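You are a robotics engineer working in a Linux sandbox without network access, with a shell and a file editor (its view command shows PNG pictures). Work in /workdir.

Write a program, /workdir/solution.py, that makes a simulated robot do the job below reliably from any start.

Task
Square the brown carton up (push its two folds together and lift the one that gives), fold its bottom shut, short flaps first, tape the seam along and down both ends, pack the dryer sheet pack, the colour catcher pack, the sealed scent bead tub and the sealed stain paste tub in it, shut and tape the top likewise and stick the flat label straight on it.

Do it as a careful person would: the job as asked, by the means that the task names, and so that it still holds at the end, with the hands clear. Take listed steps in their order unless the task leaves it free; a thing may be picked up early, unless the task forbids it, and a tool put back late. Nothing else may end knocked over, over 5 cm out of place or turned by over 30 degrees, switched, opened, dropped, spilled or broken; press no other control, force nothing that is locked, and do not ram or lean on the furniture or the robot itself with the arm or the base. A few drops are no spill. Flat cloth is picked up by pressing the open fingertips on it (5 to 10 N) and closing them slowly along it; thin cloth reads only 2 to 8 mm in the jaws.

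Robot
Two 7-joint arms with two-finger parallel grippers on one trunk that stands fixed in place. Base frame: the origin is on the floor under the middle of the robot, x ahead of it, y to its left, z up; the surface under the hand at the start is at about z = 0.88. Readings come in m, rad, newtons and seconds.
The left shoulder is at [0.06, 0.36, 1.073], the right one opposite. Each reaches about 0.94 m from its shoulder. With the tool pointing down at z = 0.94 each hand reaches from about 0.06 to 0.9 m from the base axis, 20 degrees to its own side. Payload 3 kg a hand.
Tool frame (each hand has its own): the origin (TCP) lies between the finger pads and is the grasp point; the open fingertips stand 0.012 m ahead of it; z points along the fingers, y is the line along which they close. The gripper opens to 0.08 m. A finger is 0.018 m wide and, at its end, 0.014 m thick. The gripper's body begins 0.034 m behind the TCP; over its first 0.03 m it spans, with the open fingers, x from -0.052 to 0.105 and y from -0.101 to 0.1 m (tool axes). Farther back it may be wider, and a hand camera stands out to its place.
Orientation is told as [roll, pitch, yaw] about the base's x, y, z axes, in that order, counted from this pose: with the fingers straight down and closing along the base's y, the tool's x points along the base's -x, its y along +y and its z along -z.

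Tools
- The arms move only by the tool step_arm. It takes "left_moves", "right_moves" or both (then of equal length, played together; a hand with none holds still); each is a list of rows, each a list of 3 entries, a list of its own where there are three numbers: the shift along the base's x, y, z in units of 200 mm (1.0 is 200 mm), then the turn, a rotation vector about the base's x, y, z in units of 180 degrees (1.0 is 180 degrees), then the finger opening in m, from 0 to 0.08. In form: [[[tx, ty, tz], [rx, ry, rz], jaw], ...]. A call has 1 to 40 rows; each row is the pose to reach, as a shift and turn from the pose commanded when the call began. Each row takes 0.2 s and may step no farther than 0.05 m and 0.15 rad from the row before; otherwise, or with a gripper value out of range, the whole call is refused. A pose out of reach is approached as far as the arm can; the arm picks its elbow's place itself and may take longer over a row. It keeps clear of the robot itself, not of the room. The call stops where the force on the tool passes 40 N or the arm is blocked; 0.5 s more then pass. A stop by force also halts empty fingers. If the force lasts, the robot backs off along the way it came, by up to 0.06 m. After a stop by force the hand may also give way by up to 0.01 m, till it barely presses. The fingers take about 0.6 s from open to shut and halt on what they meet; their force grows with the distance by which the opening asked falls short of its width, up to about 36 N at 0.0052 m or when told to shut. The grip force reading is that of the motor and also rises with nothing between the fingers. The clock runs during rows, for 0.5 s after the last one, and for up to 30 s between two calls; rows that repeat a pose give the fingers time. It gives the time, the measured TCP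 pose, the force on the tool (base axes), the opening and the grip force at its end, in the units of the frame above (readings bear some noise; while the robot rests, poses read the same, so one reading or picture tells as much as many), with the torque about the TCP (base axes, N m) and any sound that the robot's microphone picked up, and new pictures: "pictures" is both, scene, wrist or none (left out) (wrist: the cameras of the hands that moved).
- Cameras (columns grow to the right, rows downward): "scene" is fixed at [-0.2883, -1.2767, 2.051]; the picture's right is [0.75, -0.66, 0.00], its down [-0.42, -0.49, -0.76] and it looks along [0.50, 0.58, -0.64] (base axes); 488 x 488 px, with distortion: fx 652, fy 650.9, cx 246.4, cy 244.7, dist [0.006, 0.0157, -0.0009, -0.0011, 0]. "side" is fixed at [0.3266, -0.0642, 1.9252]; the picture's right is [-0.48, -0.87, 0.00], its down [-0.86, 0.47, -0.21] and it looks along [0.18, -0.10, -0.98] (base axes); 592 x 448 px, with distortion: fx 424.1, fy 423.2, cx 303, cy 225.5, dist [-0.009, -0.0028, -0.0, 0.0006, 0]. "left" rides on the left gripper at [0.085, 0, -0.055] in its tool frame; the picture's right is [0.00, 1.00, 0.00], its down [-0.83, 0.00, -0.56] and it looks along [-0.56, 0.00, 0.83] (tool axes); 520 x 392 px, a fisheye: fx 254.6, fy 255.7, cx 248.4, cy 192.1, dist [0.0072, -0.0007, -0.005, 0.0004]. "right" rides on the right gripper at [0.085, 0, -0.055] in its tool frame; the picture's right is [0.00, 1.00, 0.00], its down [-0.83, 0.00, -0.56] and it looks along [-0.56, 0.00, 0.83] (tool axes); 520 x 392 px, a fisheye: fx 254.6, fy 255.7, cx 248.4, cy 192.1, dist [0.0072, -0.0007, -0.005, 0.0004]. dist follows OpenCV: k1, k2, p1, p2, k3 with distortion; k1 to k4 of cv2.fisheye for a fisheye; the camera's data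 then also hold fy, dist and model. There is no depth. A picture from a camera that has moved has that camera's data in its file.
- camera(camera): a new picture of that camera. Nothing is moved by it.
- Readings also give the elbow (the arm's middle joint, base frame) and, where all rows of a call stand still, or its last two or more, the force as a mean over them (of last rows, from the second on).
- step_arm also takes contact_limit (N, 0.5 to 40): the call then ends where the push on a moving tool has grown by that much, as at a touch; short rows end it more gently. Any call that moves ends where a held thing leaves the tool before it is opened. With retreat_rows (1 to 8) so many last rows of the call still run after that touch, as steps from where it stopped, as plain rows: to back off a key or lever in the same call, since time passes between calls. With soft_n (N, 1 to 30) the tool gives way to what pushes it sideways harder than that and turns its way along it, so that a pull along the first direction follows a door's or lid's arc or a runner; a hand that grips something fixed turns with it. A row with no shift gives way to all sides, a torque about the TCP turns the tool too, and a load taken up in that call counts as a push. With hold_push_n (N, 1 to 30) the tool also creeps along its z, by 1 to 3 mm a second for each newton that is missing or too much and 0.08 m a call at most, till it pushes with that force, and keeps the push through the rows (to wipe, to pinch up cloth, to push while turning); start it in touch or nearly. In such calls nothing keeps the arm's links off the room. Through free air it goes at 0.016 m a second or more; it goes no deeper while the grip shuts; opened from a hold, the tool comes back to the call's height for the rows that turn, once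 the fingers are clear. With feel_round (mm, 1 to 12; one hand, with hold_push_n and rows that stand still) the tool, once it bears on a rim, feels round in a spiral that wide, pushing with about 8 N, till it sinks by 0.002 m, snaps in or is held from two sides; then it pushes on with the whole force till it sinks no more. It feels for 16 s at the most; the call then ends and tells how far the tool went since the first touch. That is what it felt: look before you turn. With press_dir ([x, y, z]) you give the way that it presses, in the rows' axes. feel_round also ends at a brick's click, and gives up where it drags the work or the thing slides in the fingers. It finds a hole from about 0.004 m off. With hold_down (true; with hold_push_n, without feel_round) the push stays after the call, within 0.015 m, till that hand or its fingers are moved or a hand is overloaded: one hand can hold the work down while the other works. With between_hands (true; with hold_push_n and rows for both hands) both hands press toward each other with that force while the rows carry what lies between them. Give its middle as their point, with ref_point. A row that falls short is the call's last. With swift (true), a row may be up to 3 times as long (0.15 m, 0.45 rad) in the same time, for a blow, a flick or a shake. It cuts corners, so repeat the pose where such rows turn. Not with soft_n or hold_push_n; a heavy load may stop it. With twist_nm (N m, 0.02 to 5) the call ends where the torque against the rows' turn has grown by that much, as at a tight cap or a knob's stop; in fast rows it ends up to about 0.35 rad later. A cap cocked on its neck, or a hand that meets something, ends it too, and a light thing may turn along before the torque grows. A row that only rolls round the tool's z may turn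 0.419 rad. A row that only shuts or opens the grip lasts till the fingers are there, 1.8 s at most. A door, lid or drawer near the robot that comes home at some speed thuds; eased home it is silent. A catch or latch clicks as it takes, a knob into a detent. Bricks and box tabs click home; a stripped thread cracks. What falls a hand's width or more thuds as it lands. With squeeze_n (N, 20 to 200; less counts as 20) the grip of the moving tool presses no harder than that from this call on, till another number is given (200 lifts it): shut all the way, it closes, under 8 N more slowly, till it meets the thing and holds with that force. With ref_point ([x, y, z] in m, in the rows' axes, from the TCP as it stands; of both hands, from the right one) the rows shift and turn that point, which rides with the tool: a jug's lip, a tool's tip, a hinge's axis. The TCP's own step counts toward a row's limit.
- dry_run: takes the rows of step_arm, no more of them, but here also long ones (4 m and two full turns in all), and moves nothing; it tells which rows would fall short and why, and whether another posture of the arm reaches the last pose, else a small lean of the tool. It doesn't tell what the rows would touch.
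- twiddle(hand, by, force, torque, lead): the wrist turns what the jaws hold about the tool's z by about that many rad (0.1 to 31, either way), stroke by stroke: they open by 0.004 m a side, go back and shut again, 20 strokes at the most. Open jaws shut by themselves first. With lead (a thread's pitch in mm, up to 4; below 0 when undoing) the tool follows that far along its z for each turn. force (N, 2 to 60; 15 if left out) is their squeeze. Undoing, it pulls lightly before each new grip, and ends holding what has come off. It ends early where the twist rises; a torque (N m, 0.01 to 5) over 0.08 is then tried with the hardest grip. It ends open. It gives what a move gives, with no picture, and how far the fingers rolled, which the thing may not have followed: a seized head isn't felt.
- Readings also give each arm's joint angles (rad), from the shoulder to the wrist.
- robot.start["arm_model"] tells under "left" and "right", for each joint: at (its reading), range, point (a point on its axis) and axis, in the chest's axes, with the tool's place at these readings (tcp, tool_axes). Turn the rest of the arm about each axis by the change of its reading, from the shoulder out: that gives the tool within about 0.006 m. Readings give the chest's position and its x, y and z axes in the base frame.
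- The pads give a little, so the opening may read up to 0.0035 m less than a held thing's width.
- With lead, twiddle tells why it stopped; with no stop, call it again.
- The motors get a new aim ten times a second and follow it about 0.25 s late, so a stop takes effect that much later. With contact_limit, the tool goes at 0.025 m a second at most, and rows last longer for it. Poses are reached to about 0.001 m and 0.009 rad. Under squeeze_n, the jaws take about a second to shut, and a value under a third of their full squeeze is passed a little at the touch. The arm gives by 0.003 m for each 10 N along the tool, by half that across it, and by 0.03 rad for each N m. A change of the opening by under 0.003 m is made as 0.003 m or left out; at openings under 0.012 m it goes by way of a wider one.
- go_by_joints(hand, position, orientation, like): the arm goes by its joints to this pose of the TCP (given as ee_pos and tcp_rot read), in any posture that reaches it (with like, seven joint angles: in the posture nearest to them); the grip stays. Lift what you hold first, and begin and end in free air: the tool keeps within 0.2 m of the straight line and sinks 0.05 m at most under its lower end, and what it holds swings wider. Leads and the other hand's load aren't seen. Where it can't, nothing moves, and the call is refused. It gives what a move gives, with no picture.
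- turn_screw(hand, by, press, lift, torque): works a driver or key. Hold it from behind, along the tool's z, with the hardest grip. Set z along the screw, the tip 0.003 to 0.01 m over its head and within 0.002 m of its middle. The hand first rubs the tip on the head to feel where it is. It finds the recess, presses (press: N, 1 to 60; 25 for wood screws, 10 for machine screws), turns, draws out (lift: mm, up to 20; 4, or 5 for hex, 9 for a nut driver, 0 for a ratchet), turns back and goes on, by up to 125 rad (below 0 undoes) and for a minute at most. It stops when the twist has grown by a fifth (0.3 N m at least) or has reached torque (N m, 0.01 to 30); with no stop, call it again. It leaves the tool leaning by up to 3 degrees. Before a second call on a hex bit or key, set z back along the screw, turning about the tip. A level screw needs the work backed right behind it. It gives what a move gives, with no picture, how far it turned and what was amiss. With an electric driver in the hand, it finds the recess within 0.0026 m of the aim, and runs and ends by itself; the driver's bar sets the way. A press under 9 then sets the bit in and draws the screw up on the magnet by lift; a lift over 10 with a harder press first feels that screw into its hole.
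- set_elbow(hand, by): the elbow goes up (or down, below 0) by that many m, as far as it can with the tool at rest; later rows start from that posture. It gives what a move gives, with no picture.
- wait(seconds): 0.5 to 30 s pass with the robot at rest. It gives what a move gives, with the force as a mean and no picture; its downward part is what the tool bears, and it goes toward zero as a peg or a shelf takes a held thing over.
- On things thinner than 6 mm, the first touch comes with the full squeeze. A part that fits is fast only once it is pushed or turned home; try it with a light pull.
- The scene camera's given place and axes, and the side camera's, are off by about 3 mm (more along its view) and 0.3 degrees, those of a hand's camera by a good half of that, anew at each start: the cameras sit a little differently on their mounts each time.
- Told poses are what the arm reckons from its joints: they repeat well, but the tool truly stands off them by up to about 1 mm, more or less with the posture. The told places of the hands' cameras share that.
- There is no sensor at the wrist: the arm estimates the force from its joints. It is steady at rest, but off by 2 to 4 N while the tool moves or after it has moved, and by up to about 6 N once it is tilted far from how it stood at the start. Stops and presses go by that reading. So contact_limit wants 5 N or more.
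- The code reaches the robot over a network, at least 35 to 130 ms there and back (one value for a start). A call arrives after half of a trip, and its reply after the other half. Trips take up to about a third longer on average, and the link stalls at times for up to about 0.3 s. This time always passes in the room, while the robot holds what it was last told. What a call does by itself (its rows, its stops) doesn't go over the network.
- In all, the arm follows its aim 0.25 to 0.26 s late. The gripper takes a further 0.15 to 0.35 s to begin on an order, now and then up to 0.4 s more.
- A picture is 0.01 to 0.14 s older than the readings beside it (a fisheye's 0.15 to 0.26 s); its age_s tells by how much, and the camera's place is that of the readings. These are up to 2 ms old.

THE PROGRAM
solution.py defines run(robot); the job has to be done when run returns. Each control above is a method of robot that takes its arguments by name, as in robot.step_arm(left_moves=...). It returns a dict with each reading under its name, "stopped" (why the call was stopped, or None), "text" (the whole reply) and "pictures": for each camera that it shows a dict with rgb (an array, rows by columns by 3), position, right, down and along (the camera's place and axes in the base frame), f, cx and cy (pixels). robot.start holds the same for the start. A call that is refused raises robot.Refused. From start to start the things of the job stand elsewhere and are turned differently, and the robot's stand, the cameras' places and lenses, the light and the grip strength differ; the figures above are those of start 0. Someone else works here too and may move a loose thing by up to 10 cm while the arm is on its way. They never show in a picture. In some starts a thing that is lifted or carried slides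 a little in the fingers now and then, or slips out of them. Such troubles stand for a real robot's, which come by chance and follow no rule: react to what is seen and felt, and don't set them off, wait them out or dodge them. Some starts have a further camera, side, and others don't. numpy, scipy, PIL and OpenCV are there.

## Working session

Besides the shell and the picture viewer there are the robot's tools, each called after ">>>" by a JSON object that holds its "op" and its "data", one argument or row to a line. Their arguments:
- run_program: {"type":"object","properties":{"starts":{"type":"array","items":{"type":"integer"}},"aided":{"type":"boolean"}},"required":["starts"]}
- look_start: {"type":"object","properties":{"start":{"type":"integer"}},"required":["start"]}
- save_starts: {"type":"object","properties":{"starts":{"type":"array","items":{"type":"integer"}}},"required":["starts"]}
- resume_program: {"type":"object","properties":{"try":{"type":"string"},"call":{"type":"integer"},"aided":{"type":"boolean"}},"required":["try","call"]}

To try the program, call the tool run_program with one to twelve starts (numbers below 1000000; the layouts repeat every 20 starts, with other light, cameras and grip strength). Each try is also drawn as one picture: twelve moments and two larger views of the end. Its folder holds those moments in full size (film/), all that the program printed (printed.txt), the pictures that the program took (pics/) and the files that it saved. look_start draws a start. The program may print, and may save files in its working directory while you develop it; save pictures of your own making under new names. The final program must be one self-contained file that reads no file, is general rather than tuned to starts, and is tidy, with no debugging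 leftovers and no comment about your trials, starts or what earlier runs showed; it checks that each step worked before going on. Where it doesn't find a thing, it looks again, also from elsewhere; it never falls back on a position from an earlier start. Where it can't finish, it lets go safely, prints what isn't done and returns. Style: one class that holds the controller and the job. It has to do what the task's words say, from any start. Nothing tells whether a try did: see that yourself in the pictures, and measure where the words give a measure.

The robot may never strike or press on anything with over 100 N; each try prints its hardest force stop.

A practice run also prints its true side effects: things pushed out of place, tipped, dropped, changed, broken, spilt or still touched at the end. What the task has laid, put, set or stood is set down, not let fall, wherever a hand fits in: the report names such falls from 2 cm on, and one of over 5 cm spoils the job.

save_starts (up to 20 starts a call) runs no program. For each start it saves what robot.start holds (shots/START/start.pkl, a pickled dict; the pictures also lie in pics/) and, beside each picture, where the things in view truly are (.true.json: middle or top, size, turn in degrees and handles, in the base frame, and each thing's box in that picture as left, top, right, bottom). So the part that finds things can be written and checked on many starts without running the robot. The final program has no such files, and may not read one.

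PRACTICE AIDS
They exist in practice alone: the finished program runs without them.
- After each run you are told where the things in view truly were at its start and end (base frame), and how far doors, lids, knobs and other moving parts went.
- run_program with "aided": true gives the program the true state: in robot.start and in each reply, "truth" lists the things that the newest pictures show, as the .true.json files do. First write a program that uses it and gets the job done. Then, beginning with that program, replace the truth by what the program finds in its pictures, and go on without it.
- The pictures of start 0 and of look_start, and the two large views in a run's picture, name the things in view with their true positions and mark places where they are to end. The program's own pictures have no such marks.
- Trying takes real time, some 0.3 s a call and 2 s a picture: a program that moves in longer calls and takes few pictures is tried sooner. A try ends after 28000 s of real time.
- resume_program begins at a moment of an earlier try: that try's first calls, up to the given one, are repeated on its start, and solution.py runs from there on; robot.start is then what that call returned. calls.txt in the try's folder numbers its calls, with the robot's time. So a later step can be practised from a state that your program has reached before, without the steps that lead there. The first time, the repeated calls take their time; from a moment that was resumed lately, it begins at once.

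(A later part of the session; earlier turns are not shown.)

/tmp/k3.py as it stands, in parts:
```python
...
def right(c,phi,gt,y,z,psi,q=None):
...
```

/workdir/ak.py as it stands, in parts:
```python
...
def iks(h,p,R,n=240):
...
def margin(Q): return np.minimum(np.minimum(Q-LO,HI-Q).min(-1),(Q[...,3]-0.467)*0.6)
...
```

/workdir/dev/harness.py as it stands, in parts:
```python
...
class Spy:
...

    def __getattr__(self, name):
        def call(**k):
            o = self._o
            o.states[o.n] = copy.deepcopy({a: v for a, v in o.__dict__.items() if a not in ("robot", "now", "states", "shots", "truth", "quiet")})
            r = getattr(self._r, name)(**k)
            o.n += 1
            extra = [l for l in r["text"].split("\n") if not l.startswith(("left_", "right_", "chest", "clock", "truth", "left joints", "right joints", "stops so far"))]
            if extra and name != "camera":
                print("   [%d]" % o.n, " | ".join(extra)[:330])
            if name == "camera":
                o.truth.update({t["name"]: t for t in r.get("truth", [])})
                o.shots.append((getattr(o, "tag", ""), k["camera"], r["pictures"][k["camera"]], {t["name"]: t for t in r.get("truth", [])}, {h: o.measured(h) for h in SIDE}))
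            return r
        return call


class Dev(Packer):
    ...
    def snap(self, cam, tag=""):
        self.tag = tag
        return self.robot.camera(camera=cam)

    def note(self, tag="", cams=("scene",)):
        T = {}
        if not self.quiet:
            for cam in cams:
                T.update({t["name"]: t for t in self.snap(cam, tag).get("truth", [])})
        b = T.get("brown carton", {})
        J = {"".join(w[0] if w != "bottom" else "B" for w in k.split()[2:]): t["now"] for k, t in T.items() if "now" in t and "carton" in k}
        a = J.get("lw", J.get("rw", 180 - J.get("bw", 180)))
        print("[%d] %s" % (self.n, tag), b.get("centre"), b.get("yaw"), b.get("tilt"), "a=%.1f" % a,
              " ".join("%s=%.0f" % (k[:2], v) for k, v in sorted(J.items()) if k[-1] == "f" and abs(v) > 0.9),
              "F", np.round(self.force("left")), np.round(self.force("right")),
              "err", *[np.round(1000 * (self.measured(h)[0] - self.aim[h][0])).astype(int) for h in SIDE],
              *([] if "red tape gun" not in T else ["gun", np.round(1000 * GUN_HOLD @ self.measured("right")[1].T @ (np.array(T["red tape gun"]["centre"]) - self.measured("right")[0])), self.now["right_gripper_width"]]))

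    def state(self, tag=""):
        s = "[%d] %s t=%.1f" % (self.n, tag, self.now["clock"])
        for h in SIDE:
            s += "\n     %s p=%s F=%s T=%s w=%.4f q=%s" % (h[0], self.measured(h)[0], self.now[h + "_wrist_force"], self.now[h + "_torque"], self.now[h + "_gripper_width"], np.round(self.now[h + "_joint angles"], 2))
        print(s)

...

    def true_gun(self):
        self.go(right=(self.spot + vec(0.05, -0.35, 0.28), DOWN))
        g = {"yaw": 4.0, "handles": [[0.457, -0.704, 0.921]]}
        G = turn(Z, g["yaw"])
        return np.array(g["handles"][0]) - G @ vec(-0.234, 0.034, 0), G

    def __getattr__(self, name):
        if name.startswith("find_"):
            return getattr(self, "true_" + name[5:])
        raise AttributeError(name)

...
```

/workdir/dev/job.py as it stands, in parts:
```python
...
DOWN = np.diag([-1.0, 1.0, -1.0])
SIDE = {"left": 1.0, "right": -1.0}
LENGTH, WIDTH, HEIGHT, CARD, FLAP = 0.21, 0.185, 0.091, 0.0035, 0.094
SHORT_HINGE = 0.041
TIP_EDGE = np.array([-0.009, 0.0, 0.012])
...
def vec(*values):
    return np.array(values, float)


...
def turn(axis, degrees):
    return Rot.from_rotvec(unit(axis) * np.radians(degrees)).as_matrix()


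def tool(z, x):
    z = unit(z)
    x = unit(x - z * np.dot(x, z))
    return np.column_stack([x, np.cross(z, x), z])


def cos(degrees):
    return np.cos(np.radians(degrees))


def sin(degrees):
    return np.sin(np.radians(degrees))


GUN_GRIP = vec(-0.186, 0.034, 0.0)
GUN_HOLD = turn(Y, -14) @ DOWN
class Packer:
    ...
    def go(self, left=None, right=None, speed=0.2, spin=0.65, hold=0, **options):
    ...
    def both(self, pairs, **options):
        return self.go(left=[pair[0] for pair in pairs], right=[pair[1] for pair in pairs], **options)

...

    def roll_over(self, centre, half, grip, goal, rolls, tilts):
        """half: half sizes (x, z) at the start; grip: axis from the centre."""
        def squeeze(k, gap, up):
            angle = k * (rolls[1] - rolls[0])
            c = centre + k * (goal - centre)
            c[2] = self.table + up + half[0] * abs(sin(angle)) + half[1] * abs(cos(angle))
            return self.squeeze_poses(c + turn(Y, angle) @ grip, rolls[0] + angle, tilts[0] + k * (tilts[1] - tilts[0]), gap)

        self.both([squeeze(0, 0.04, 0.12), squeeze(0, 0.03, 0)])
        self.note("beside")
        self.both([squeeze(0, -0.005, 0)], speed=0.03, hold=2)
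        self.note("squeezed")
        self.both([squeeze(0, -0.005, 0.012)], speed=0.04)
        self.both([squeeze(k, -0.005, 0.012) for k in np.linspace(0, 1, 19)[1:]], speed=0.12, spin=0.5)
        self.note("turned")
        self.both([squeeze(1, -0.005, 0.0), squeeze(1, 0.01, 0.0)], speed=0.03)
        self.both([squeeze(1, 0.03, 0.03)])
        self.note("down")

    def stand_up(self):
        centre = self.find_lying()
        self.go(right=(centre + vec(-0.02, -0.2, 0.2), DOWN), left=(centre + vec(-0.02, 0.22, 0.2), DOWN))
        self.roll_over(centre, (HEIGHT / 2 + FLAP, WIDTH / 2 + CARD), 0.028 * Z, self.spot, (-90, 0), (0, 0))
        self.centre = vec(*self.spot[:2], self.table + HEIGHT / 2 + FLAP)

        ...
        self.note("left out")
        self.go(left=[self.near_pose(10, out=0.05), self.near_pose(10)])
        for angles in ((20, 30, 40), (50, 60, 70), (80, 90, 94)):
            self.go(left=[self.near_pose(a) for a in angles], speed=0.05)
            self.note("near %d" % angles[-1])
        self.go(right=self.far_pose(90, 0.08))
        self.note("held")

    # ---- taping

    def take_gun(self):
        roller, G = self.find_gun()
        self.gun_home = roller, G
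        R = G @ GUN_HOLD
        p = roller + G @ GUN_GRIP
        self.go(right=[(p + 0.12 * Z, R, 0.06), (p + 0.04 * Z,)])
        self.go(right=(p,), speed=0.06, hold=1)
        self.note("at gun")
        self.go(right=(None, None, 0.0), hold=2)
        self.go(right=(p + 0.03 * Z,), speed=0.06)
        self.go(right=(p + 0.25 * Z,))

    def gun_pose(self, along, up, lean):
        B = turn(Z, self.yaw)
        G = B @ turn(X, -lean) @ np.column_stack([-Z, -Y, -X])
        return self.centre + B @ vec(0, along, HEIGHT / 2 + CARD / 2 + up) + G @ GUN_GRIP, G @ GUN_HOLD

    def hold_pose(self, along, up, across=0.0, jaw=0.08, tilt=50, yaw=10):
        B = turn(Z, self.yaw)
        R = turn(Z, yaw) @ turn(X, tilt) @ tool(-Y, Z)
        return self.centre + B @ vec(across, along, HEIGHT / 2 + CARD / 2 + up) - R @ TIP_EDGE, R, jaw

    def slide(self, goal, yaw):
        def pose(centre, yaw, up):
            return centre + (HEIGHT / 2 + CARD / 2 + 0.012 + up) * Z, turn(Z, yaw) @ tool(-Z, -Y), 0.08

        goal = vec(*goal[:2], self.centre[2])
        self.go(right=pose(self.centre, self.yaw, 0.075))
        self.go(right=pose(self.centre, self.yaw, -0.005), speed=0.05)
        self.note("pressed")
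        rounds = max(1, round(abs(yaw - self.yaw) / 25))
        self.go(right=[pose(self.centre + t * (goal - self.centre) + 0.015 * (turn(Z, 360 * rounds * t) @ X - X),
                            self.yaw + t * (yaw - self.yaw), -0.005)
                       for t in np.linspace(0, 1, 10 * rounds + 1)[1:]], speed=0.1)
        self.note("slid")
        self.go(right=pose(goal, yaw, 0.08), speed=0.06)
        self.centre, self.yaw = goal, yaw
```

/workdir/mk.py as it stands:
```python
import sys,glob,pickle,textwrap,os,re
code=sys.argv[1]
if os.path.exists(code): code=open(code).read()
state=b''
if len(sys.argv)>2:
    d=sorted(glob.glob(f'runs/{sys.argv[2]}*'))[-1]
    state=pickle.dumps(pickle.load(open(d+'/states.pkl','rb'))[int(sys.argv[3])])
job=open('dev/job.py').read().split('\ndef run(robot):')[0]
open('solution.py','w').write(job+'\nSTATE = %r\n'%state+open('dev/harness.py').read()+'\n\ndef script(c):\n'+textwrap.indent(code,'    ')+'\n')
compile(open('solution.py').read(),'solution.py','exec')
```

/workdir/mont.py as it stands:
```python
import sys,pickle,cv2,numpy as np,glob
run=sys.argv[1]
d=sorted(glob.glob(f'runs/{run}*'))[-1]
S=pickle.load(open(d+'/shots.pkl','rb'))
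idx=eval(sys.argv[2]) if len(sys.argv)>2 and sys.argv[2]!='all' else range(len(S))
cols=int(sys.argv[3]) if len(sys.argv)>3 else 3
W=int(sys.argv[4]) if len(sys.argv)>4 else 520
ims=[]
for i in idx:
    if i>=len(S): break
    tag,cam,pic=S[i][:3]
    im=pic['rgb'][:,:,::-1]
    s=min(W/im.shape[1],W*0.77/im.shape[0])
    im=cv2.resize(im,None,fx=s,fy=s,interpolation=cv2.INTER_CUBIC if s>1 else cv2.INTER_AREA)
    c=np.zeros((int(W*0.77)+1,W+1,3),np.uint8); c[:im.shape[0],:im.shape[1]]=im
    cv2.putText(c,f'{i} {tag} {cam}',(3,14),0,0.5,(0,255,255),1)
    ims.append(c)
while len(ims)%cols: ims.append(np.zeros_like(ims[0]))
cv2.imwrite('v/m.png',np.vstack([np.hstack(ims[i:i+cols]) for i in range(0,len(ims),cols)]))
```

View /workdir/v/m.png

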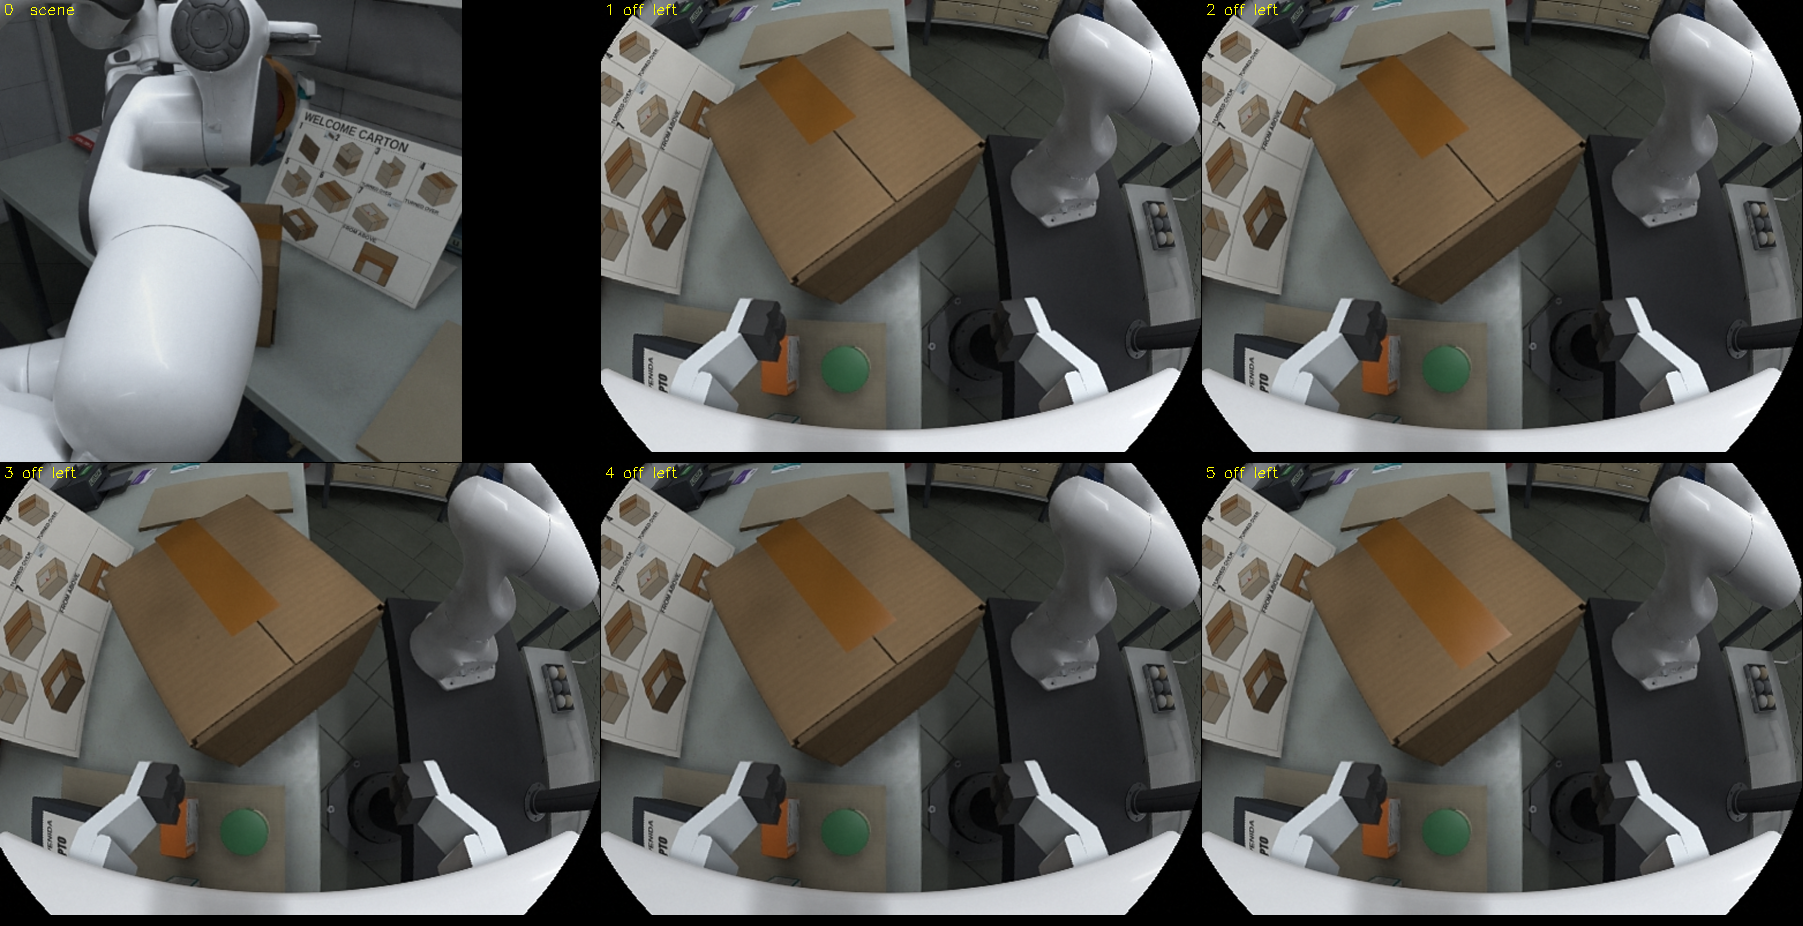

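```bash
cd /workdir
cat > /tmp/k5.py <<'E'
exec(open('/tmp/k3.py').read().split("PATH=")[0])
PATH=((-0.15,0.03,-35),(-0.135,-0.06,-35),(-0.122,0,-35),(-0.095,0.014,-15),(-0.03,0.014,-10),(0.04,0.014,-10),(-0.06,0.08,-20))
def study(a,show=False):
  dx,dy,phi,gt,xo,yo,br=a; res=[]
  for top in (1.066,0.978):
    c=vec(xo+dx,yo+dy,top)
    Rr=[right(c,phi,gt,*w) for w in PATH]
    if any(r is None for r in Rr): res.append(-9); continue
    Rr=[(r[0],np.minimum(margin(r[0]),r[4]*5)-9*(r[0][:,4]*br<0)-9*(r[0][:,0]<-0.5),r[2],r[3],r[4]) for r in Rr]
    best=Rr[0][1].copy(); back=[]
    for A,Bq in zip(Rr,Rr[1:]):
        d=np.abs(A[0][:,None]-Bq[0][None]).max(2)
        v=np.minimum(best[:,None],Bq[1][None]+0.0)-0.02*d-5*(d>0.8)+0.02*Bq[1][None]
        back.append(v.argmax(0)); best=v.max(0)
    ks=[best.argmax()]
    for b in back[::-1]: ks.insert(0,b[ks[0]])
    sc=[r[1][k] for r,k in zip(Rr,ks)]
    if show:
        for r,k in zip(Rr,ks): print(r[0][k],r[4][k].round(3),r[2][k][:len(IDX)][IDX==4].mean(0))
    res.append(min(sc))
  return min(res)
L=((-.1,.05),(-.1,.15),(-.05,0),(0,0),(0,.2),(.067,.154))
if __name__=='__main__':
  if len(sys.argv)>1: study(eval(sys.argv[1]),True); exit()
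  P=Pool()
  for br in (-1,1):
   for gt in (0,10):
    for phi in (0,20):
     for xo in (.55,.59):
      print(br,gt,phi,xo,np.array(P.map(study,[(dx,dy,phi,gt,xo,-.31,br) for dx,dy in L])))
E
python3 /tmp/k5.py; python3 /tmp/k5.py "(-.1,.05,0,10,.59,-.31,-1)";  python3 /tmp/k5.py "(-.1,.05,0,10,.59,-.31,1)"
```

```text
-1 0 0 0.55 [-8.95 -8.99 -8.98 -8.99 -9.   -9.  ]
-1 0 0 0.59 [-8.94 -9.   -9.   -9.   -9.   -9.  ]
-1 0 20 0.55 [ 0.09 -9.    0.17  0.15 -9.   -9.  ]
-1 0 20 0.59 [ 0.07 -9.    0.15  0.14 -9.   -9.  ]
-1 10 0 0.55 [ 0.19  0.05  0.22  0.19 -8.97  0.01]
-1 10 0 0.59 [ 0.16  0.04  0.2   0.19 -8.98  0.01]
-1 10 20 0.55 [0.26 0.22 0.21 0.22 0.16 0.25]
-1 10 20 0.59 [0.34 0.21 0.22 0.22 0.17 0.27]
1 0 0 0.55 [ 0.05  0.02  0.13  0.08 -9.   -9.  ]
1 0 0 0.59 [ 0.14  0.    0.09  0.05 -9.   -9.  ]
1 0 20 0.55 [0.15 0.14 0.29 0.35 0.04 0.01]
1 0 20 0.59 [0.22 0.09 0.35 0.33 0.01 0.01]
1 10 0 0.55 [0.21 0.1  0.26 0.36 0.03 0.14]
1 10 0 0.59 [0.2  0.12 0.35 0.31 0.02 0.13]
1 10 20 0.55 [0.24 0.29 0.34 0.34 0.32 0.32]
1 10 20 0.59 [0.34 0.33 0.34 0.34 0.3  0.31]
[ 0.67 -1.06 -1.21  2.43 -2.23 -0.1  -1.29] 0.183 [-0.1  -0.58  1.25]
[ 0.77 -1.35 -1.41  2.57 -2.49  0.11 -1.34] 0.124 [-0.1  -0.63  1.16]
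[ 0.72 -1.19 -1.23  2.53 -2.36  0.04 -1.24] 0.149 [-0.1  -0.61  1.22]
[ 0.54 -0.94 -0.82  2.55 -2.36  0.06 -1.15] 0.163 [-0.1  -0.53  1.3 ]
[ 0.47 -0.88 -0.55  2.61 -2.26  0.16 -1.1 ] 0.16 [-0.1  -0.49  1.33]
[ 0.53 -0.85 -0.4   2.64 -2.11  0.31 -1.1 ] 0.152 [-0.08 -0.48  1.34]
[ 0.43 -0.88 -0.69  2.52 -1.92 -0.01 -1.39] 0.172 [-0.1  -0.49  1.32]
[ 0.77 -1.33 -1.43  2.54 -2.45  0.07 -1.39] 0.135 [-0.1  -0.63  1.16]
[ 0.79 -1.57 -1.67  2.6  -2.68  0.17 -1.48] 0.101 [-0.1  -0.64  1.07]
[ 0.79 -1.45 -1.49  2.62 -2.55  0.18 -1.39] 0.104 [-0.1  -0.64  1.12]
[ 0.76 -1.23 -1.14  2.72 -2.53  0.33 -1.34] 0.092 [-0.09 -0.61  1.21]
[ 0.83 -1.13 -0.93  2.8  -2.46  0.52 -1.24] 0.089 [-0.07 -0.6   1.25]
[ 0.93 -1.01 -0.77  2.82 -2.37  0.66 -1.1 ] 0.085 [-0.03 -0.58  1.29]
[ 0.76 -1.2  -0.99  2.69 -2.25  0.33 -1.39] 0.114 [-0.09 -0.6   1.23]
[ 0.62 -0.98 -0.81  2.43  2.24 -0.1   0.87] 0.184 [-0.09 -0.54  1.3 ]
[ 0.56 -0.91 -0.94  2.59  2.4   0.14  0.63] 0.125 [-0.09 -0.53  1.31]
[ 0.5  -0.9  -0.75  2.53  2.36  0.04  0.83] 0.151 [-0.1  -0.51  1.32]
[ 0.09 -0.76 -0.15  2.54  2.38  0.06  0.92] 0.177 [-0.1  -0.39  1.36]
[-0.24 -0.8   0.35  2.57  2.4   0.09  1.16] 0.183 [-0.1  -0.29  1.35]
[-0.4  -0.87  0.67  2.54  2.4   0.07  1.4 ] 0.171 [-0.1  -0.24  1.33]
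[ 0.1  -0.79 -0.02  2.51  1.94 -0.02  1.55] 0.222 [-0.1  -0.38  1.35]
[ 1.98  0.65 -2.61  2.76  2.14  1.04  1.6 ] 0.163 [ 0.04 -0.22  1.37]
[ 1.95  0.46 -2.51  2.84  2.31  1.1   1.31] 0.135 [ 0.08 -0.27  1.39]
[ 2.09  0.64 -2.61  2.83  2.24  1.    1.5 ] 0.144 [ 0.03 -0.23  1.37]
[ 2.25  0.94 -2.46  2.84  2.33  0.73  1.45] 0.121 [-0.04 -0.16  1.31]
[ 2.38  1.06 -2.29  2.81  2.46  0.52  1.5 ] 0.098 [-0.08 -0.14  1.27]
[ 2.45  1.12 -2.13  2.73  2.54  0.36  1.6 ] 0.095 [-0.1  -0.14  1.25]
[ 2.31  1.01 -2.51  2.77  2.16  0.66  1.74] 0.152 [-0.06 -0.15  1.3 ]
```

```bash
cd /workdir && python3 - <<'E'
s=open('dev/job.py').read()
a=s.index("    # ---- taping")
s=s[:a]+'''    # ---- taping

    def on_lid(self, across, along, up):
        return self.centre + turn(Z, self.yaw) @ vec(across, along, HEIGHT / 2 + CARD / 2 + up)

    def take_gun(self):
        roller, G = self.find_gun()
        p, R = self.gun_home = roller + G @ GUN_GRIP, G @ GUN_HOLD
        self.go(right=[(p + 0.12 * Z, R, 0.06), (p + 0.04 * Z,)])
        self.go(right=(p,), speed=0.06, hold=1)
        self.go(right=(None, None, 0.0), hold=2)
        self.go(right=(p + 0.03 * Z,), speed=0.06)
        self.go(right=(p + 0.25 * Z,))

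    def return_gun(self):
        p, R = self.gun_home
        self.go(right=[(p + 0.25 * Z, R), (p + 0.02 * Z,)])
        self.go(right=(p,), speed=0.03, hold=1)
        self.go(right=(None, None, 0.06), hold=1)
        self.go(right=(p + 0.25 * Z,))

    def gun_pose(self, along, up, lean):
        G = turn(Z, self.yaw) @ turn(X, -lean) @ np.column_stack([-Z, -Y, -X])
        return self.on_lid(0, along, up) + G @ GUN_GRIP, G @ GUN_HOLD

    def hold_pose(self, up):
        R = turn(Z, 5) @ turn(X, 48) @ tool(-Y, Z)
        return self.on_lid(0, 0.03, up) - R @ TIP_EDGE, R, 0.08

    def slide(self, goal, yaw):
        def pose(centre, yaw, up):
            return centre + (HEIGHT / 2 + CARD / 2 + 0.012 + up) * Z, turn(Z, yaw) @ tool(-Z, -Y), 0.08

        goal = vec(*goal[:2], self.centre[2])
        by = 1.08 * (yaw - self.yaw)
        self.go(right=pose(self.centre, self.yaw, 0.075))
        self.go(right=pose(self.centre, self.yaw, -0.005), speed=0.05)
        self.note("pressed")
        rounds = max(1, round(abs(by) / 20))
        self.go(right=[pose(self.centre + t * (goal - self.centre) + 0.015 * (turn(Z, 360 * rounds * t) @ X - X),
                            self.yaw + t * by, -0.005)
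                       for t in np.linspace(0, 1, 10 * rounds + 1)[1:]], speed=0.1)
        self.go(right=pose(goal, self.yaw + by, 0.08), speed=0.06)
        self.note("slid")
        self.centre, self.yaw = goal, (yaw + 90) % 180 - 90

    def park_left(self):
        self.go(left=(self.spot + vec(-0.03, 0.3, 0.3), turn(X, 48) @ tool(-Y, Z), 0.08))

    def tape_end(self):
        self.find_carton()
        self.take_gun()
        self.go(left=self.hold_pose(0.08))
        self.go(left=self.hold_pose(-0.01), speed=0.04)
        self.find_carton()
        self.go(right=[self.gun_pose(-0.17, 0.03, -35), self.gun_pose(-0.135, -0.06, -35)])
        self.note("by wall")
        self.state()
        self.go(right=[self.gun_pose(*p) for p in ((-0.114, -0.06, -35), (-0.114, -0.002, -35))], speed=0.03)
        self.note("wall")
        self.go(right=[self.gun_pose(*p) for p in ((-0.119, 0.004, -35), (-0.116, 0.012, -35), (-0.108, 0.015, -30),
                                                   (-0.098, 0.013, -20), (-0.094, 0.011, -10), (-0.045, 0.010, -10))], speed=0.03)
        self.go(left=self.hold_pose(0.04))
        self.park_left()
        self.go(right=self.gun_pose(0.04, 0.010, -10), speed=0.05)
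        self.note("top")
        self.state()
        self.go(right=[self.gun_pose(0.02, 0.13, -15), self.gun_pose(-0.17, 0.08, -35)], speed=0.15)
        self.note("cut")
        self.return_gun()

    def tape_seam(self):
        spot = self.spot + vec(0.02, 0.01, 0)
        self.go(left=(self.aim["left"][0] + 0.08 * Z,), speed=0.1)
        self.park_left()
        self.find_carton()
        self.slide(spot, 20)
        self.tape_end()
        self.find_carton()
        self.slide(spot, -160)
        self.tape_end()

    def turn_upright(self):
        self.find_carton()
        self.slide(self.spot, 0)
        self.find_carton()
        half = (HEIGHT + FLAP + CARD / 2) / 2
        middle = vec(*self.centre[:2], self.table + half)
        self.roll_over(middle, (WIDTH / 2 + CARD, half), self.centre - middle, self.spot, (-180, 0), (-20, 25), 0.03)
'''
s=s.replace("def roll_over(self, centre, half, grip, goal, rolls, tilts):","def roll_over(self, centre, half, grip, goal, rolls, tilts, lift):").replace("-0.005, 0.012)","-0.005, lift)").replace("(-90, 0), (0, 0))","(-90, 0), (0, 0), 0.012)")
open('dev/job.py','w').write(s)
h=open('dev/harness.py').read()
a=h.index("    def true_gun"); b=h.index("    def __getattr__(self, name):\n        if name.startswith")
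h=h[:a]+'''    def true_gun(self):
        self.go(right=(self.spot + vec(0.05, -0.35, 0.28), DOWN))
        self.snap("right", "gun")
        g = self.truth["red tape gun"]
        print("gun", g["centre"], g["yaw"])
        G = turn(Z, g["yaw"])
        return np.array(g["centre"]) - G @ vec(-0.1405, 0.0515, 0), G

'''+h[b:]
h=h.replace('if "now" in t and "carton" in k}','if "now" in t and "carton " in k}')
open('dev/harness.py','w').write(h)
E
python3 - <<'E'
import pickle,glob
S=pickle.load(open('/workdir/runs/041_start11/shots.pkl','rb'))
for s in S[:7]: print(s[0],s[1],s[3].get('red tape gun'))
E
python3 mk.py "c.yaw=0; c.tape_seam(); c.note('done',('scene','left'))" 030 82
```

```text
 scene None
pressed scene None
slid scene None
free scene None
at gun scene {'name': 'red tape gun', 'centre': [0.551, -0.68, 0.921], 'size': [0.307, 0.125, 0.058], 'yaw': 3.0, 'tilt': 0, 'foot_top_z': [0.892, 0.95], 'handles': [[0.459, -0.703, 0.921]]}
lifted scene {'name': 'red tape gun', 'centre': [0.551, -0.68, 1.17], 'size': [0.307, 0.125, 0.058], 'yaw': 4.0, 'tilt': 0, 'foot_top_z': [1.14, 1.2], 'handles': [[0.459, -0.704, 1.171]]}
lifted right {'name': 'red tape gun', 'centre': [0.551, -0.68, 1.171], 'size': [0.307, 0.125, 0.058], 'yaw': 4.0, 'tilt': 0, 'foot_top_z': [1.141, 1.2], 'handles': [[0.459, -0.704, 1.171]]}
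```

>>> {"op": "resume_program", "data": {
  "try": "030_start11",
  "call": 82,
  "aided": true
}}

```text
start 11: the program ran to its end; ended at 286 s after 72 calls; force stops 0; side effects: none; picture: runs/045_start11/film.png
truly, at the start (base frame, m): brown carton middle [0.553, -0.233, 0.882], turned -89.0 degrees; dryer sheet pack middle [0.52, 0.075, 0.917], turned -90.0 degrees; brown carton inside top [0.513, -0.234, 0.976], turned -89.0 degrees; colour catcher pack middle [0.52, -0.035, 0.915], turned -90.0 degrees; sealed scent bead tub middle [0.44, 0.075, 0.916], turned -90.0 degrees; sealed stain paste tub middle [0.44, -0.035, 0.912], turned -90.0 degrees; flat label middle [0.64, 0.02, 0.967], turned -90.0 degrees; label feeder middle [0.666, 0.02, 0.929], turned -90.0 degrees; supplies work board middle [0.565, 0.02, 0.886], turned -90.0 degrees; brown carton back bottom flap middle [0.464, -0.42, 0.892], turned to 0.0 degrees (shut 90.0, open 0.0); brown carton back wall middle [0.557, -0.418, 0.892], turned to 178.0 degrees (shut 90.0, open 0.0); brown carton right bottom flap middle [0.469, -0.433, 0.885], turned to -0.0 degrees (shut 90.0, open 0.0); brown carton right wall middle [0.557, -0.431, 0.885], turned to 2.0 degrees (shut 90.0, open 0.0); brown carton back top flap middle [0.65, -0.416, 0.892], turned to 0.0 degrees (shut 90.0, open 0.0); brown carton right top flap middle [0.646, -0.429, 0.885], turned to -0.0 degrees (shut 90.0, open 0.0); brown carton front bottom flap middle [0.46, -0.235, 0.882], turned to 0.0 degrees (shut 90.0, open 0.0)
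truly, at the end (base frame, m): brown carton middle [0.613, -0.297, 1.019], turned 99.0 degrees; dryer sheet pack middle [0.52, 0.075, 0.917], turned -90.0 degrees; brown carton inside top [0.52, -0.312, 1.059], turned 99.0 degrees; colour catcher pack middle [0.52, -0.035, 0.915], turned -90.0 degrees; sealed scent bead tub middle [0.44, 0.075, 0.916], turned -90.0 degrees; sealed stain paste tub middle [0.44, -0.035, 0.912], turned -90.0 degrees; flat label middle [0.64, 0.02, 0.967], turned -90.0 degrees; brown carton right wall middle [0.503, -0.206, 1.019], turned to 89.9 degrees (shut 90.0, open 0.0); red tape gun middle [0.552, -0.681, 0.921], turned 3.0 degrees; brown carton right bottom flap middle [0.51, -0.253, 1.061], turned to 90.0 degrees (shut 90.0, open 0.0); tape gun work board middle [0.556, -0.68, 0.886], turned -86.0 degrees; supplies work board middle [0.565, 0.02, 0.886], turned -90.0 degrees; brown carton right top flap middle [0.503, -0.206, 0.93], turned to -0.0 degrees (shut 90.0, open 0.0); brown carton back bottom flap middle [0.473, -0.319, 1.064], turned to 90.2 degrees (shut 90.0, open 0.0); brown carton front bottom flap middle [0.567, -0.304, 1.064], turned to 90.2 degrees (shut 90.0, open 0.0); brown carton left wall middle [0.537, -0.417, 1.019], turned to 89.9 degrees (shut 90.0, open 0.0)
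truly, parts that move: brown carton back bottom flap turns from 90 (shut) to 0 (open) degrees: 0 at the start, 0 to 90.2 on the way, 90.2 at the end; brown carton back wall turns from 90 (shut) to 0 (open) degrees: 178 at the start, 88.1 to 178 on the way, 90.1 at the end; brown carton right bottom flap turns from 90 (shut) to 0 (open) degrees: -0 at the start, -0 to 90 on the way, 90 at the end; brown carton right wall turns from 90 (shut) to 0 (open) degrees: 2 at the start, 2 to 91.9 on the way, 89.9 at the end; brown carton back top flap turns from 90 (shut) to 0 (open) degrees: 0 at the start, -1.3 to 0 on the way, -1.3 at the end; brown carton right top flap turns from 90 (shut) to 0 (open) degrees: -0 at the start, -0 to -0 on the way, -0 at the end; brown carton front bottom flap turns from 90 (shut) to 0 (open) degrees: 0 at the start, 0 to 90.3 on the way, 90.2 at the end; brown carton left bottom flap turns from 90 (shut) to 0 (open) degrees: 89.8 at the start, 87.6 to 90 on the way, 90 at the end
 rip
[106] wall [0.436, -0.343, 1.019] -69.0 90 a=89.9 bB=90 fB=90 lB=90 rB=90 F [-3. -1. 16.] [ 1. -8. -2.] err [ 1  1 10] [ 0 -2  1] gun [46. 18. -0.] 0.022
   [107] heard: rip, rip, rip
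   [110] heard: rip, rip
[111] top [0.434, -0.343, 1.019] -69.0 90 a=89.9 bB=90 fB=90 lB=90 rB=90 F [-0. -2.  1.] [-1. -6.  5.] err [0 0 0] [1 0 2] gun [46. 17.  0.] 0.022
[111]  t=187.1
     l p=[ 0.4699 -0.0203  1.1804] F=[-0.4, -1.9, 0.6] T=[-0.02, 0.09, -0.01] w=0.0801 q=[ 1.28 -0.28 -0.6   2.22  0.6   0.76  1.88]
     r p=[ 0.5339 -0.3333  1.2559] F=[-0.6, -5.5, 5.4] T=[0.46, 0.25, 0.21] w=0.0220 q=[ 0.74 -0.75 -0.85  2.7  -0.77 -0.26 -2.81]
   [112] heard: snap
[113] cut [0.433, -0.344, 1.019] -69.0 90 a=89.9 bB=90 lB=90 rB=90 F [-0. -2. -0.] [ 0. -6. -4.] err [0 0 0] [1 0 0] gun [46. 18. -1.] 0.022
[121] pressed [0.434, -0.344, 1.019] -69.0 90 a=89.9 bB=90 fB=90 lB=90 rB=90 F [-1. -1.  0.] [-1. -1.  9.] err [0 0 0] [1 0 5]
[126] slid [0.614, -0.297, 1.019] 99.0 90 a=89.9 bB=90 bt=-1 fB=90 ft=1 lB=90 rB=90 F [-2. -2.  0.] [ 0. -1. -1.] err [0 0 0] [1 0 1]
gun [0.552, -0.68, 0.921] 3.0
[139] by wall [0.615, -0.297, 1.019] 99.0 90 a=89.9 bB=90 fB=90 ft=2 lB=90 rB=90 F [-2. -2. 16.] [ 2. -4. -3.] err [ 0 -1 10] [0 0 0] gun [44. 17. -0.] 0.022
[139]  t=255.5
     l p=[ 0.5163 -0.2816  1.081 ] F=[-2.1, -2.3, 16.2] T=[-0.05, 0.24, 0.31] w=0.0801 q=[ 1.29  0.55 -0.48  1.52  1.04  0.69  1.92]
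     r p=[ 0.5634 -0.578   1.1389] F=[2.5, -4.0, -3.1] T=[-0.09, 0.07, 0.4] w=0.0220 q=[ 0.97 -1.21 -1.53  2.54 -0.78 -0.09 -3.05]
   [140] heard: rip
[141] wall [0.615, -0.297, 1.019] 99.0 90 a=89.9 bB=90 fB=90 ft=2 lB=90 rB=90 F [-3. -1. 16.] [ 1. -8. -3.] err [ 0  0 10] [ 0 -1  0] gun [45. 18. -0.] 0.022
   [142] heard: rip, rip, rip
   [145] heard: rip, rip
[146] top [0.613, -0.297, 1.019] 99.0 90 a=89.9 bB=90 fB=90 lB=90 rB=90 F [-2. -2.  1.] [ 1. -5.  7.] err [0 0 0] [0 0 1] gun [46. 17. -1.] 0.022
[146]  t=271.2
     l p=[ 0.4699 -0.0201  1.18  ] F=[-2.0, -1.9, 1.1] T=[-0.01, 0.15, 0.1] w=0.0801 q=[ 1.28 -0.28 -0.6   2.22  0.6   0.76  1.87]
     r p=[ 0.5251 -0.3376  1.255 ] F=[0.9, -5.2, 6.6] T=[0.49, 0.26, 0.34] w=0.0220 q=[ 0.24 -0.61 -0.34  2.78 -0.51 -0.39 -2.72]
   [147] heard: snap
[148] cut [0.613, -0.297, 1.019] 99.0 90 a=89.9 bB=90 fB=90 lB=90 rB=90 F [-1. -0.  0.] [ 1. -4. -4.] err [0 0 0] [1 0 0] gun [45. 18. -0.] 0.022
[154] done [0.613, -0.297, 1.019] 99.0 90 a=89.9 bB=90 fB=90 rB=90 F [-1. -2.  0.] [-1. -2. -2.] err [0 0 0] [1 0 1] gun [  44.   16. -251.] 0.0601
```

```bash
cd /workdir && head -12 runs/045_start11/printed.txt | cut -c1-220; python3 -c "
import pickle;S=pickle.load(open('runs/045_start11/shots.pkl','rb'));print([(i,s[0],s[1]) for i,s in enumerate(S)])"; python3 mont.py 045 "[4,7,12,15,20,21]" 3 600
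```

```text
[88] pressed [0.411, -0.318, 1.019] -93.0 90 a=89.9 bB=90 fB=90 lB=90 rB=90 F [-1.  0. -0.] [ 0. -2. 10.] err [ 0  0 -1] [1 0 5]
[91] slid [0.43, -0.345, 1.019] -69.0 90 a=89.9 bB=51 fB=51 lB=88 rB=88 F [-0. -1. -1.] [ 0.  0. -2.] err [ 0  0 -1] [0 0 1]
gun [0.551, -0.68, 0.921] 3.0
[104] by wall [0.436, -0.343, 1.019] -69.0 90 a=89.9 bB=90 fB=90 lB=90 rB=90 F [-3. -1. 16.] [ 2. -4. -0.] err [ 1  1 10] [1 0 1] gun [46. 18. -1.] 0.022
[104]  t=170.6
     l p=[ 0.508  -0.2803  1.0808] F=[-3.0, -1.0, 16.0] T=[0.0, 0.04, 0.18] w=0.0792 q=[ 1.3   0.53 -0.46  1.56  1.04  0.67  1.92]
     r p=[ 0.6213 -0.5606  1.14  ] F=[1.5, -4.0, -0.5] T=[-0.33, 0.24, 0.13] w=0.0220 q=[ 1.18 -1.42 -1.5   2.34 -0.67  0.18 -3.28]
   [105] heard: rip
[106] wall [0.436, -0.343, 1.019] -69.0 90 a=89.9 bB=90 fB=90 lB=90 rB=90 F [-3. -1. 16.] [ 1. -8. -2.] err [ 1  1 10] [ 0 -2  1] gun [46. 18. -0.] 0.022
   [107] heard: rip, rip, rip
   [110] heard: rip, rip
[111] top [0.434, -0.343, 1.019] -69.0 90 a=89.9 bB=90 fB=90 lB=90 rB=90 F [-0. -2.  1.] [-1. -6.  5.] err [0 0 0] [1 0 2] gun [46. 17.  0.] 0.022
[(0, '', 'scene'), (1, 'pressed', 'scene'), (2, 'slid', 'scene'), (3, '', 'scene'), (4, 'gun', 'right'), (5, '', 'scene'), (6, 'by wall', 'scene'), (7, 'wall', 'scene'), (8, 'top', 'scene'), (9, 'cut', 'scene'), (10, '', 'scene'), (11, 'pressed', 'scene'), (12, 'slid', 'scene'), (13, '', 'scene'), (14, 'gun', 'right'), (15, '', 'scene'), (16, 'by wall', 'scene'), (17, 'wall', 'scene'), (18, 'top', 'scene'), (19, 'cut', 'scene'), (20, 'done', 'scene'), (21, 'done', 'left')]
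```

View /workdir/v/m.png

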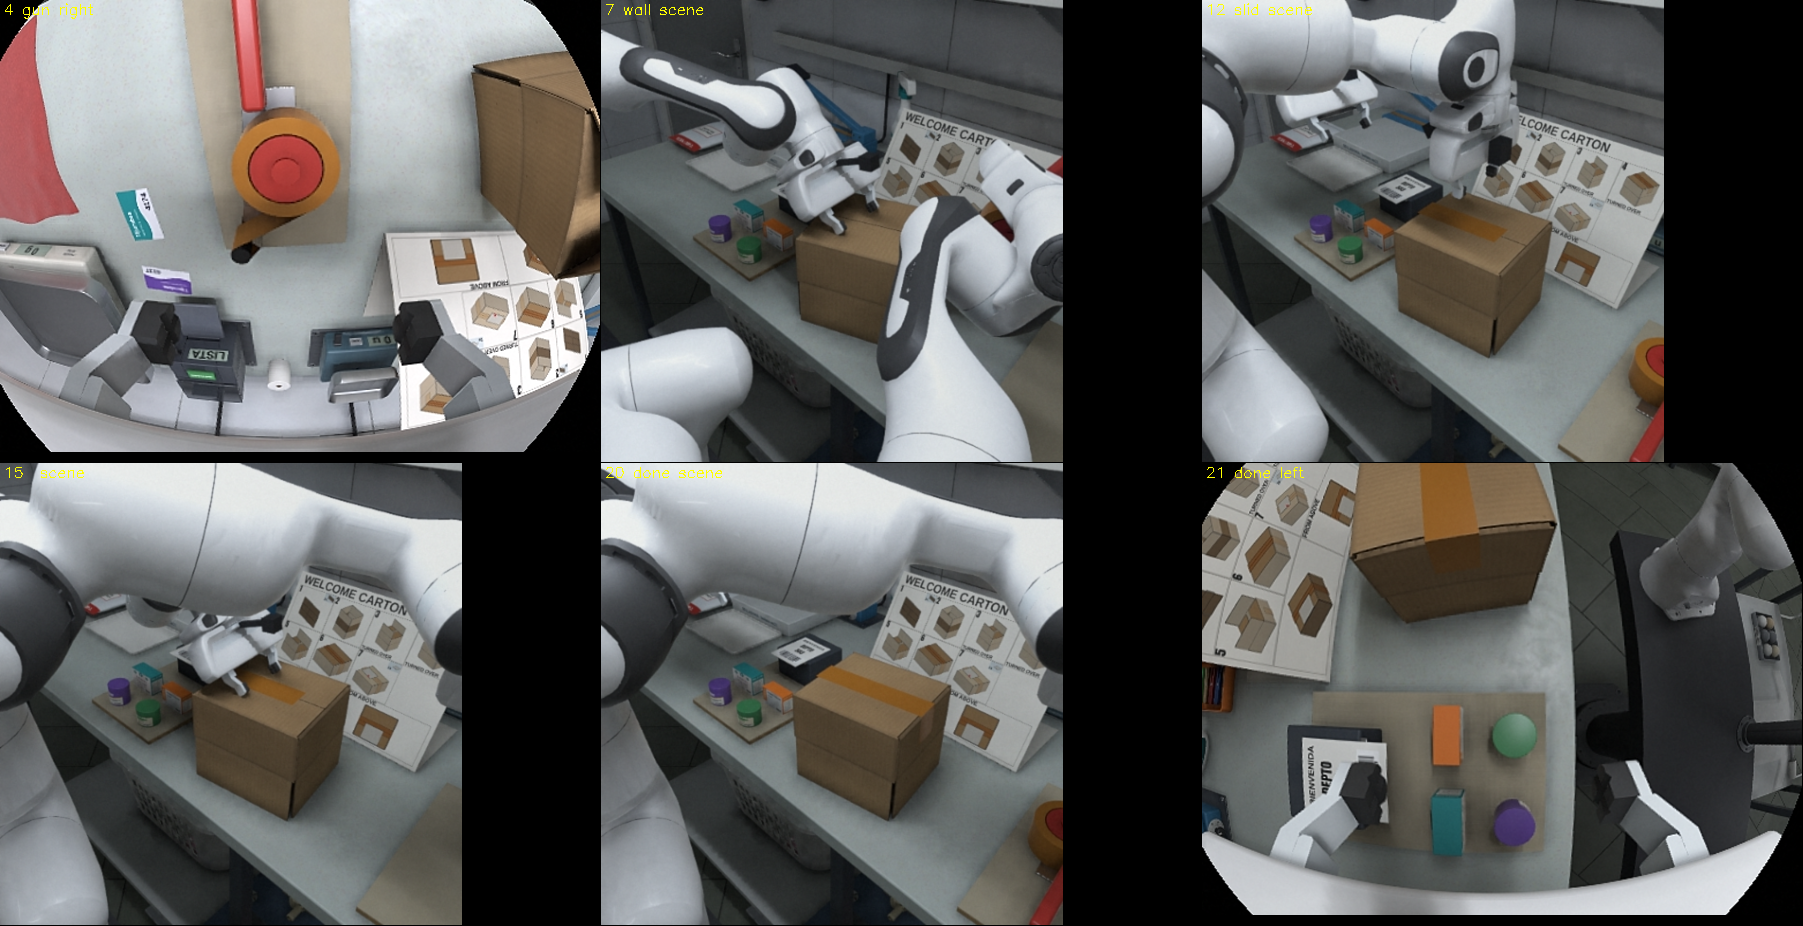

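```bash
cd /workdir
python3 - <<'E'
s=open('dev/job.py').read()
s=s.replace("by = 1.08 * (yaw - self.yaw)","by = yaw - self.yaw")
s+='''        self.centre = vec(*self.spot[:2], self.table + HEIGHT / 2 + CARD / 2)

    # ---- packing

    def spread_pose(self, hand, angle, lever=0.07, up=0.0):
        s = SIDE[hand]
        R = turn(X, s * 52) @ tool(-s * Y, Z)
        return self.centre + vec(0, s * (LENGTH / 2 + lever * sin(angle)), SHORT_HINGE + lever * cos(angle) + up) - R @ TIP_EDGE, R, 0.08

    def spread_flaps(self):
        self.both([[(self.aim[h][0] + 0.15 * Z,) for h in SIDE]])
        self.both([[self.spread_pose(h, -25, up=up) for h in SIDE] for up in (0.06, 0)])
        for angles in ((-10, 0, 15, 30), (45, 60), (70, 80), (90, 100), (110,), (120,)):
            self.both([[self.spread_pose(h, a) for h in SIDE] for a in angles], speed=0.05)
            self.note("spread %d" % angles[-1])
        self.now = self.robot.wait(seconds=10)
        self.both([[self.spread_pose(h, a) for h in SIDE] for a in (100, 80, 60, 40)], speed=0.08)
        self.both([[self.spread_pose(h, 40, up=0.08) for h in SIDE]])
        self.note("spread", ("scene", "left"))
'''
s=s.replace('''        self.find_carton()
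        half = (HEIGHT''','''        self.go(right=(self.centre + vec(0, -0.22, 0.2), DOWN))
        self.find_carton()
        half = (HEIGHT''')
open('dev/job.py','w').write(s)
E
python3 - <<'E'
import sys; sys.path.insert(0,'/workdir/dev'); sys.path.insert(0,'/workdir')
from ak import *
from job import *
np.set_printoptions(precision=2,suppress=True,linewidth=200)
for dx,dy in ((-.1,.05),(0,0),(0,.2),(.067,.154)):
  for rolls in ((-180,0),(180,0)):
    print(dx,dy,rolls)
    for k in (0,.5,1):
        R=turn(Y,rolls[0]*(1-k))@turn(X,20-45*k)@tool(Y,Z); p=vec(.55+dx,-.44+dy,1.02-.09*k)
        Q=iks('right',p,R); Q=Q[(Q[:,4]>0)&(abs(Q[:,2])<1.2)]
        print('  ',k,(Q[margin(Q).argmax()],margin(Q).max().round(2)) if len(Q) else None)
E
```

```text
-0.1 0.05 (-180, 0)
   0 (array([-1.68, -0.04,  1.14,  2.43,  0.97,  1.66, -2.55]), np.float64(0.61))
   0.5 (array([ 0.53,  0.67, -1.18,  2.34,  1.31,  2.31, -1.32]), np.float64(0.7))
   1 (array([ 0.66,  0.37, -1.18,  2.43,  1.12,  1.69,  0.35]), np.float64(0.61))
-0.1 0.05 (180, 0)
   0 (array([-1.68, -0.04,  1.14,  2.43,  0.97,  1.66, -2.55]), np.float64(0.61))
   0.5 (array([ 0.54,  0.76, -1.2 ,  2.27,  1.28,  2.41,  1.77]), np.float64(0.31))
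   1 (array([ 0.66,  0.37, -1.18,  2.43,  1.12,  1.69,  0.35]), np.float64(0.61))
0 0 (-180, 0)
   0 (array([-1.28,  0.38,  0.83,  2.07,  0.78,  1.51, -2.33]), np.float64(0.96))
   0.5 (array([-1.43,  0.77,  0.94,  2.05,  0.75,  1.49, -0.77]), np.float64(0.95))
   1 (array([-0.4 ,  0.4 , -0.09,  2.07,  0.95,  1.53,  0.57]), np.float64(0.96))
0 0 (180, 0)
   0 (array([-1.28,  0.38,  0.83,  2.07,  0.78,  1.51, -2.33]), np.float64(0.96))
   0.5 (array([ 0.29,  0.9 , -1.04,  1.89,  1.48,  2.47,  1.98]), np.float64(0.1))
   1 (array([-0.4 ,  0.4 , -0.09,  2.07,  0.95,  1.53,  0.57]), np.float64(0.96))
0 0.2 (-180, 0)
   0 (array([ 0.88,  0.19, -1.04,  2.29,  1.34,  1.53, -2.43]), np.float64(0.74))
   0.5 (array([ 0.06,  0.35, -0.26,  2.28,  1.49,  1.72, -1.06]), np.float64(0.76))
   1 (array([ 0.73,  0.39, -0.86,  2.29,  1.42,  1.49,  0.57]), np.float64(0.75))
0 0.2 (180, 0)
   0 (array([ 0.88,  0.19, -1.04,  2.29,  1.34,  1.53, -2.43]), np.float64(0.74))
   0.5 None
   1 (array([ 0.73,  0.39, -0.86,  2.29,  1.42,  1.49,  0.57]), np.float64(0.75))
0.067 0.154 (-180, 0)
   0 (array([-1.09,  0.47,  0.99,  2.07,  0.9 ,  1.2 , -2.21]), np.float64(0.96))
   0.5 (array([-1.09,  0.76,  0.94,  2.06,  1.01,  1.26, -0.82]), np.float64(0.95))
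   1 (array([-0.74,  0.5 ,  0.63,  2.07,  0.95,  1.13,  0.78]), np.float64(0.96))
0.067 0.154 (180, 0)
   0 (array([-1.09,  0.47,  0.99,  2.07,  0.9 ,  1.2 , -2.21]), np.float64(0.96))
   0.5 None
   1 (array([-0.74,  0.5 ,  0.63,  2.07,  0.95,  1.13,  0.78]), np.float64(0.96))
```

```bash
cd /workdir && python3 mk.py "c.turn_upright(); c.find_carton(); print(c.centre,c.yaw); c.spread_flaps()" 045 154
```

```text
(no output)
```

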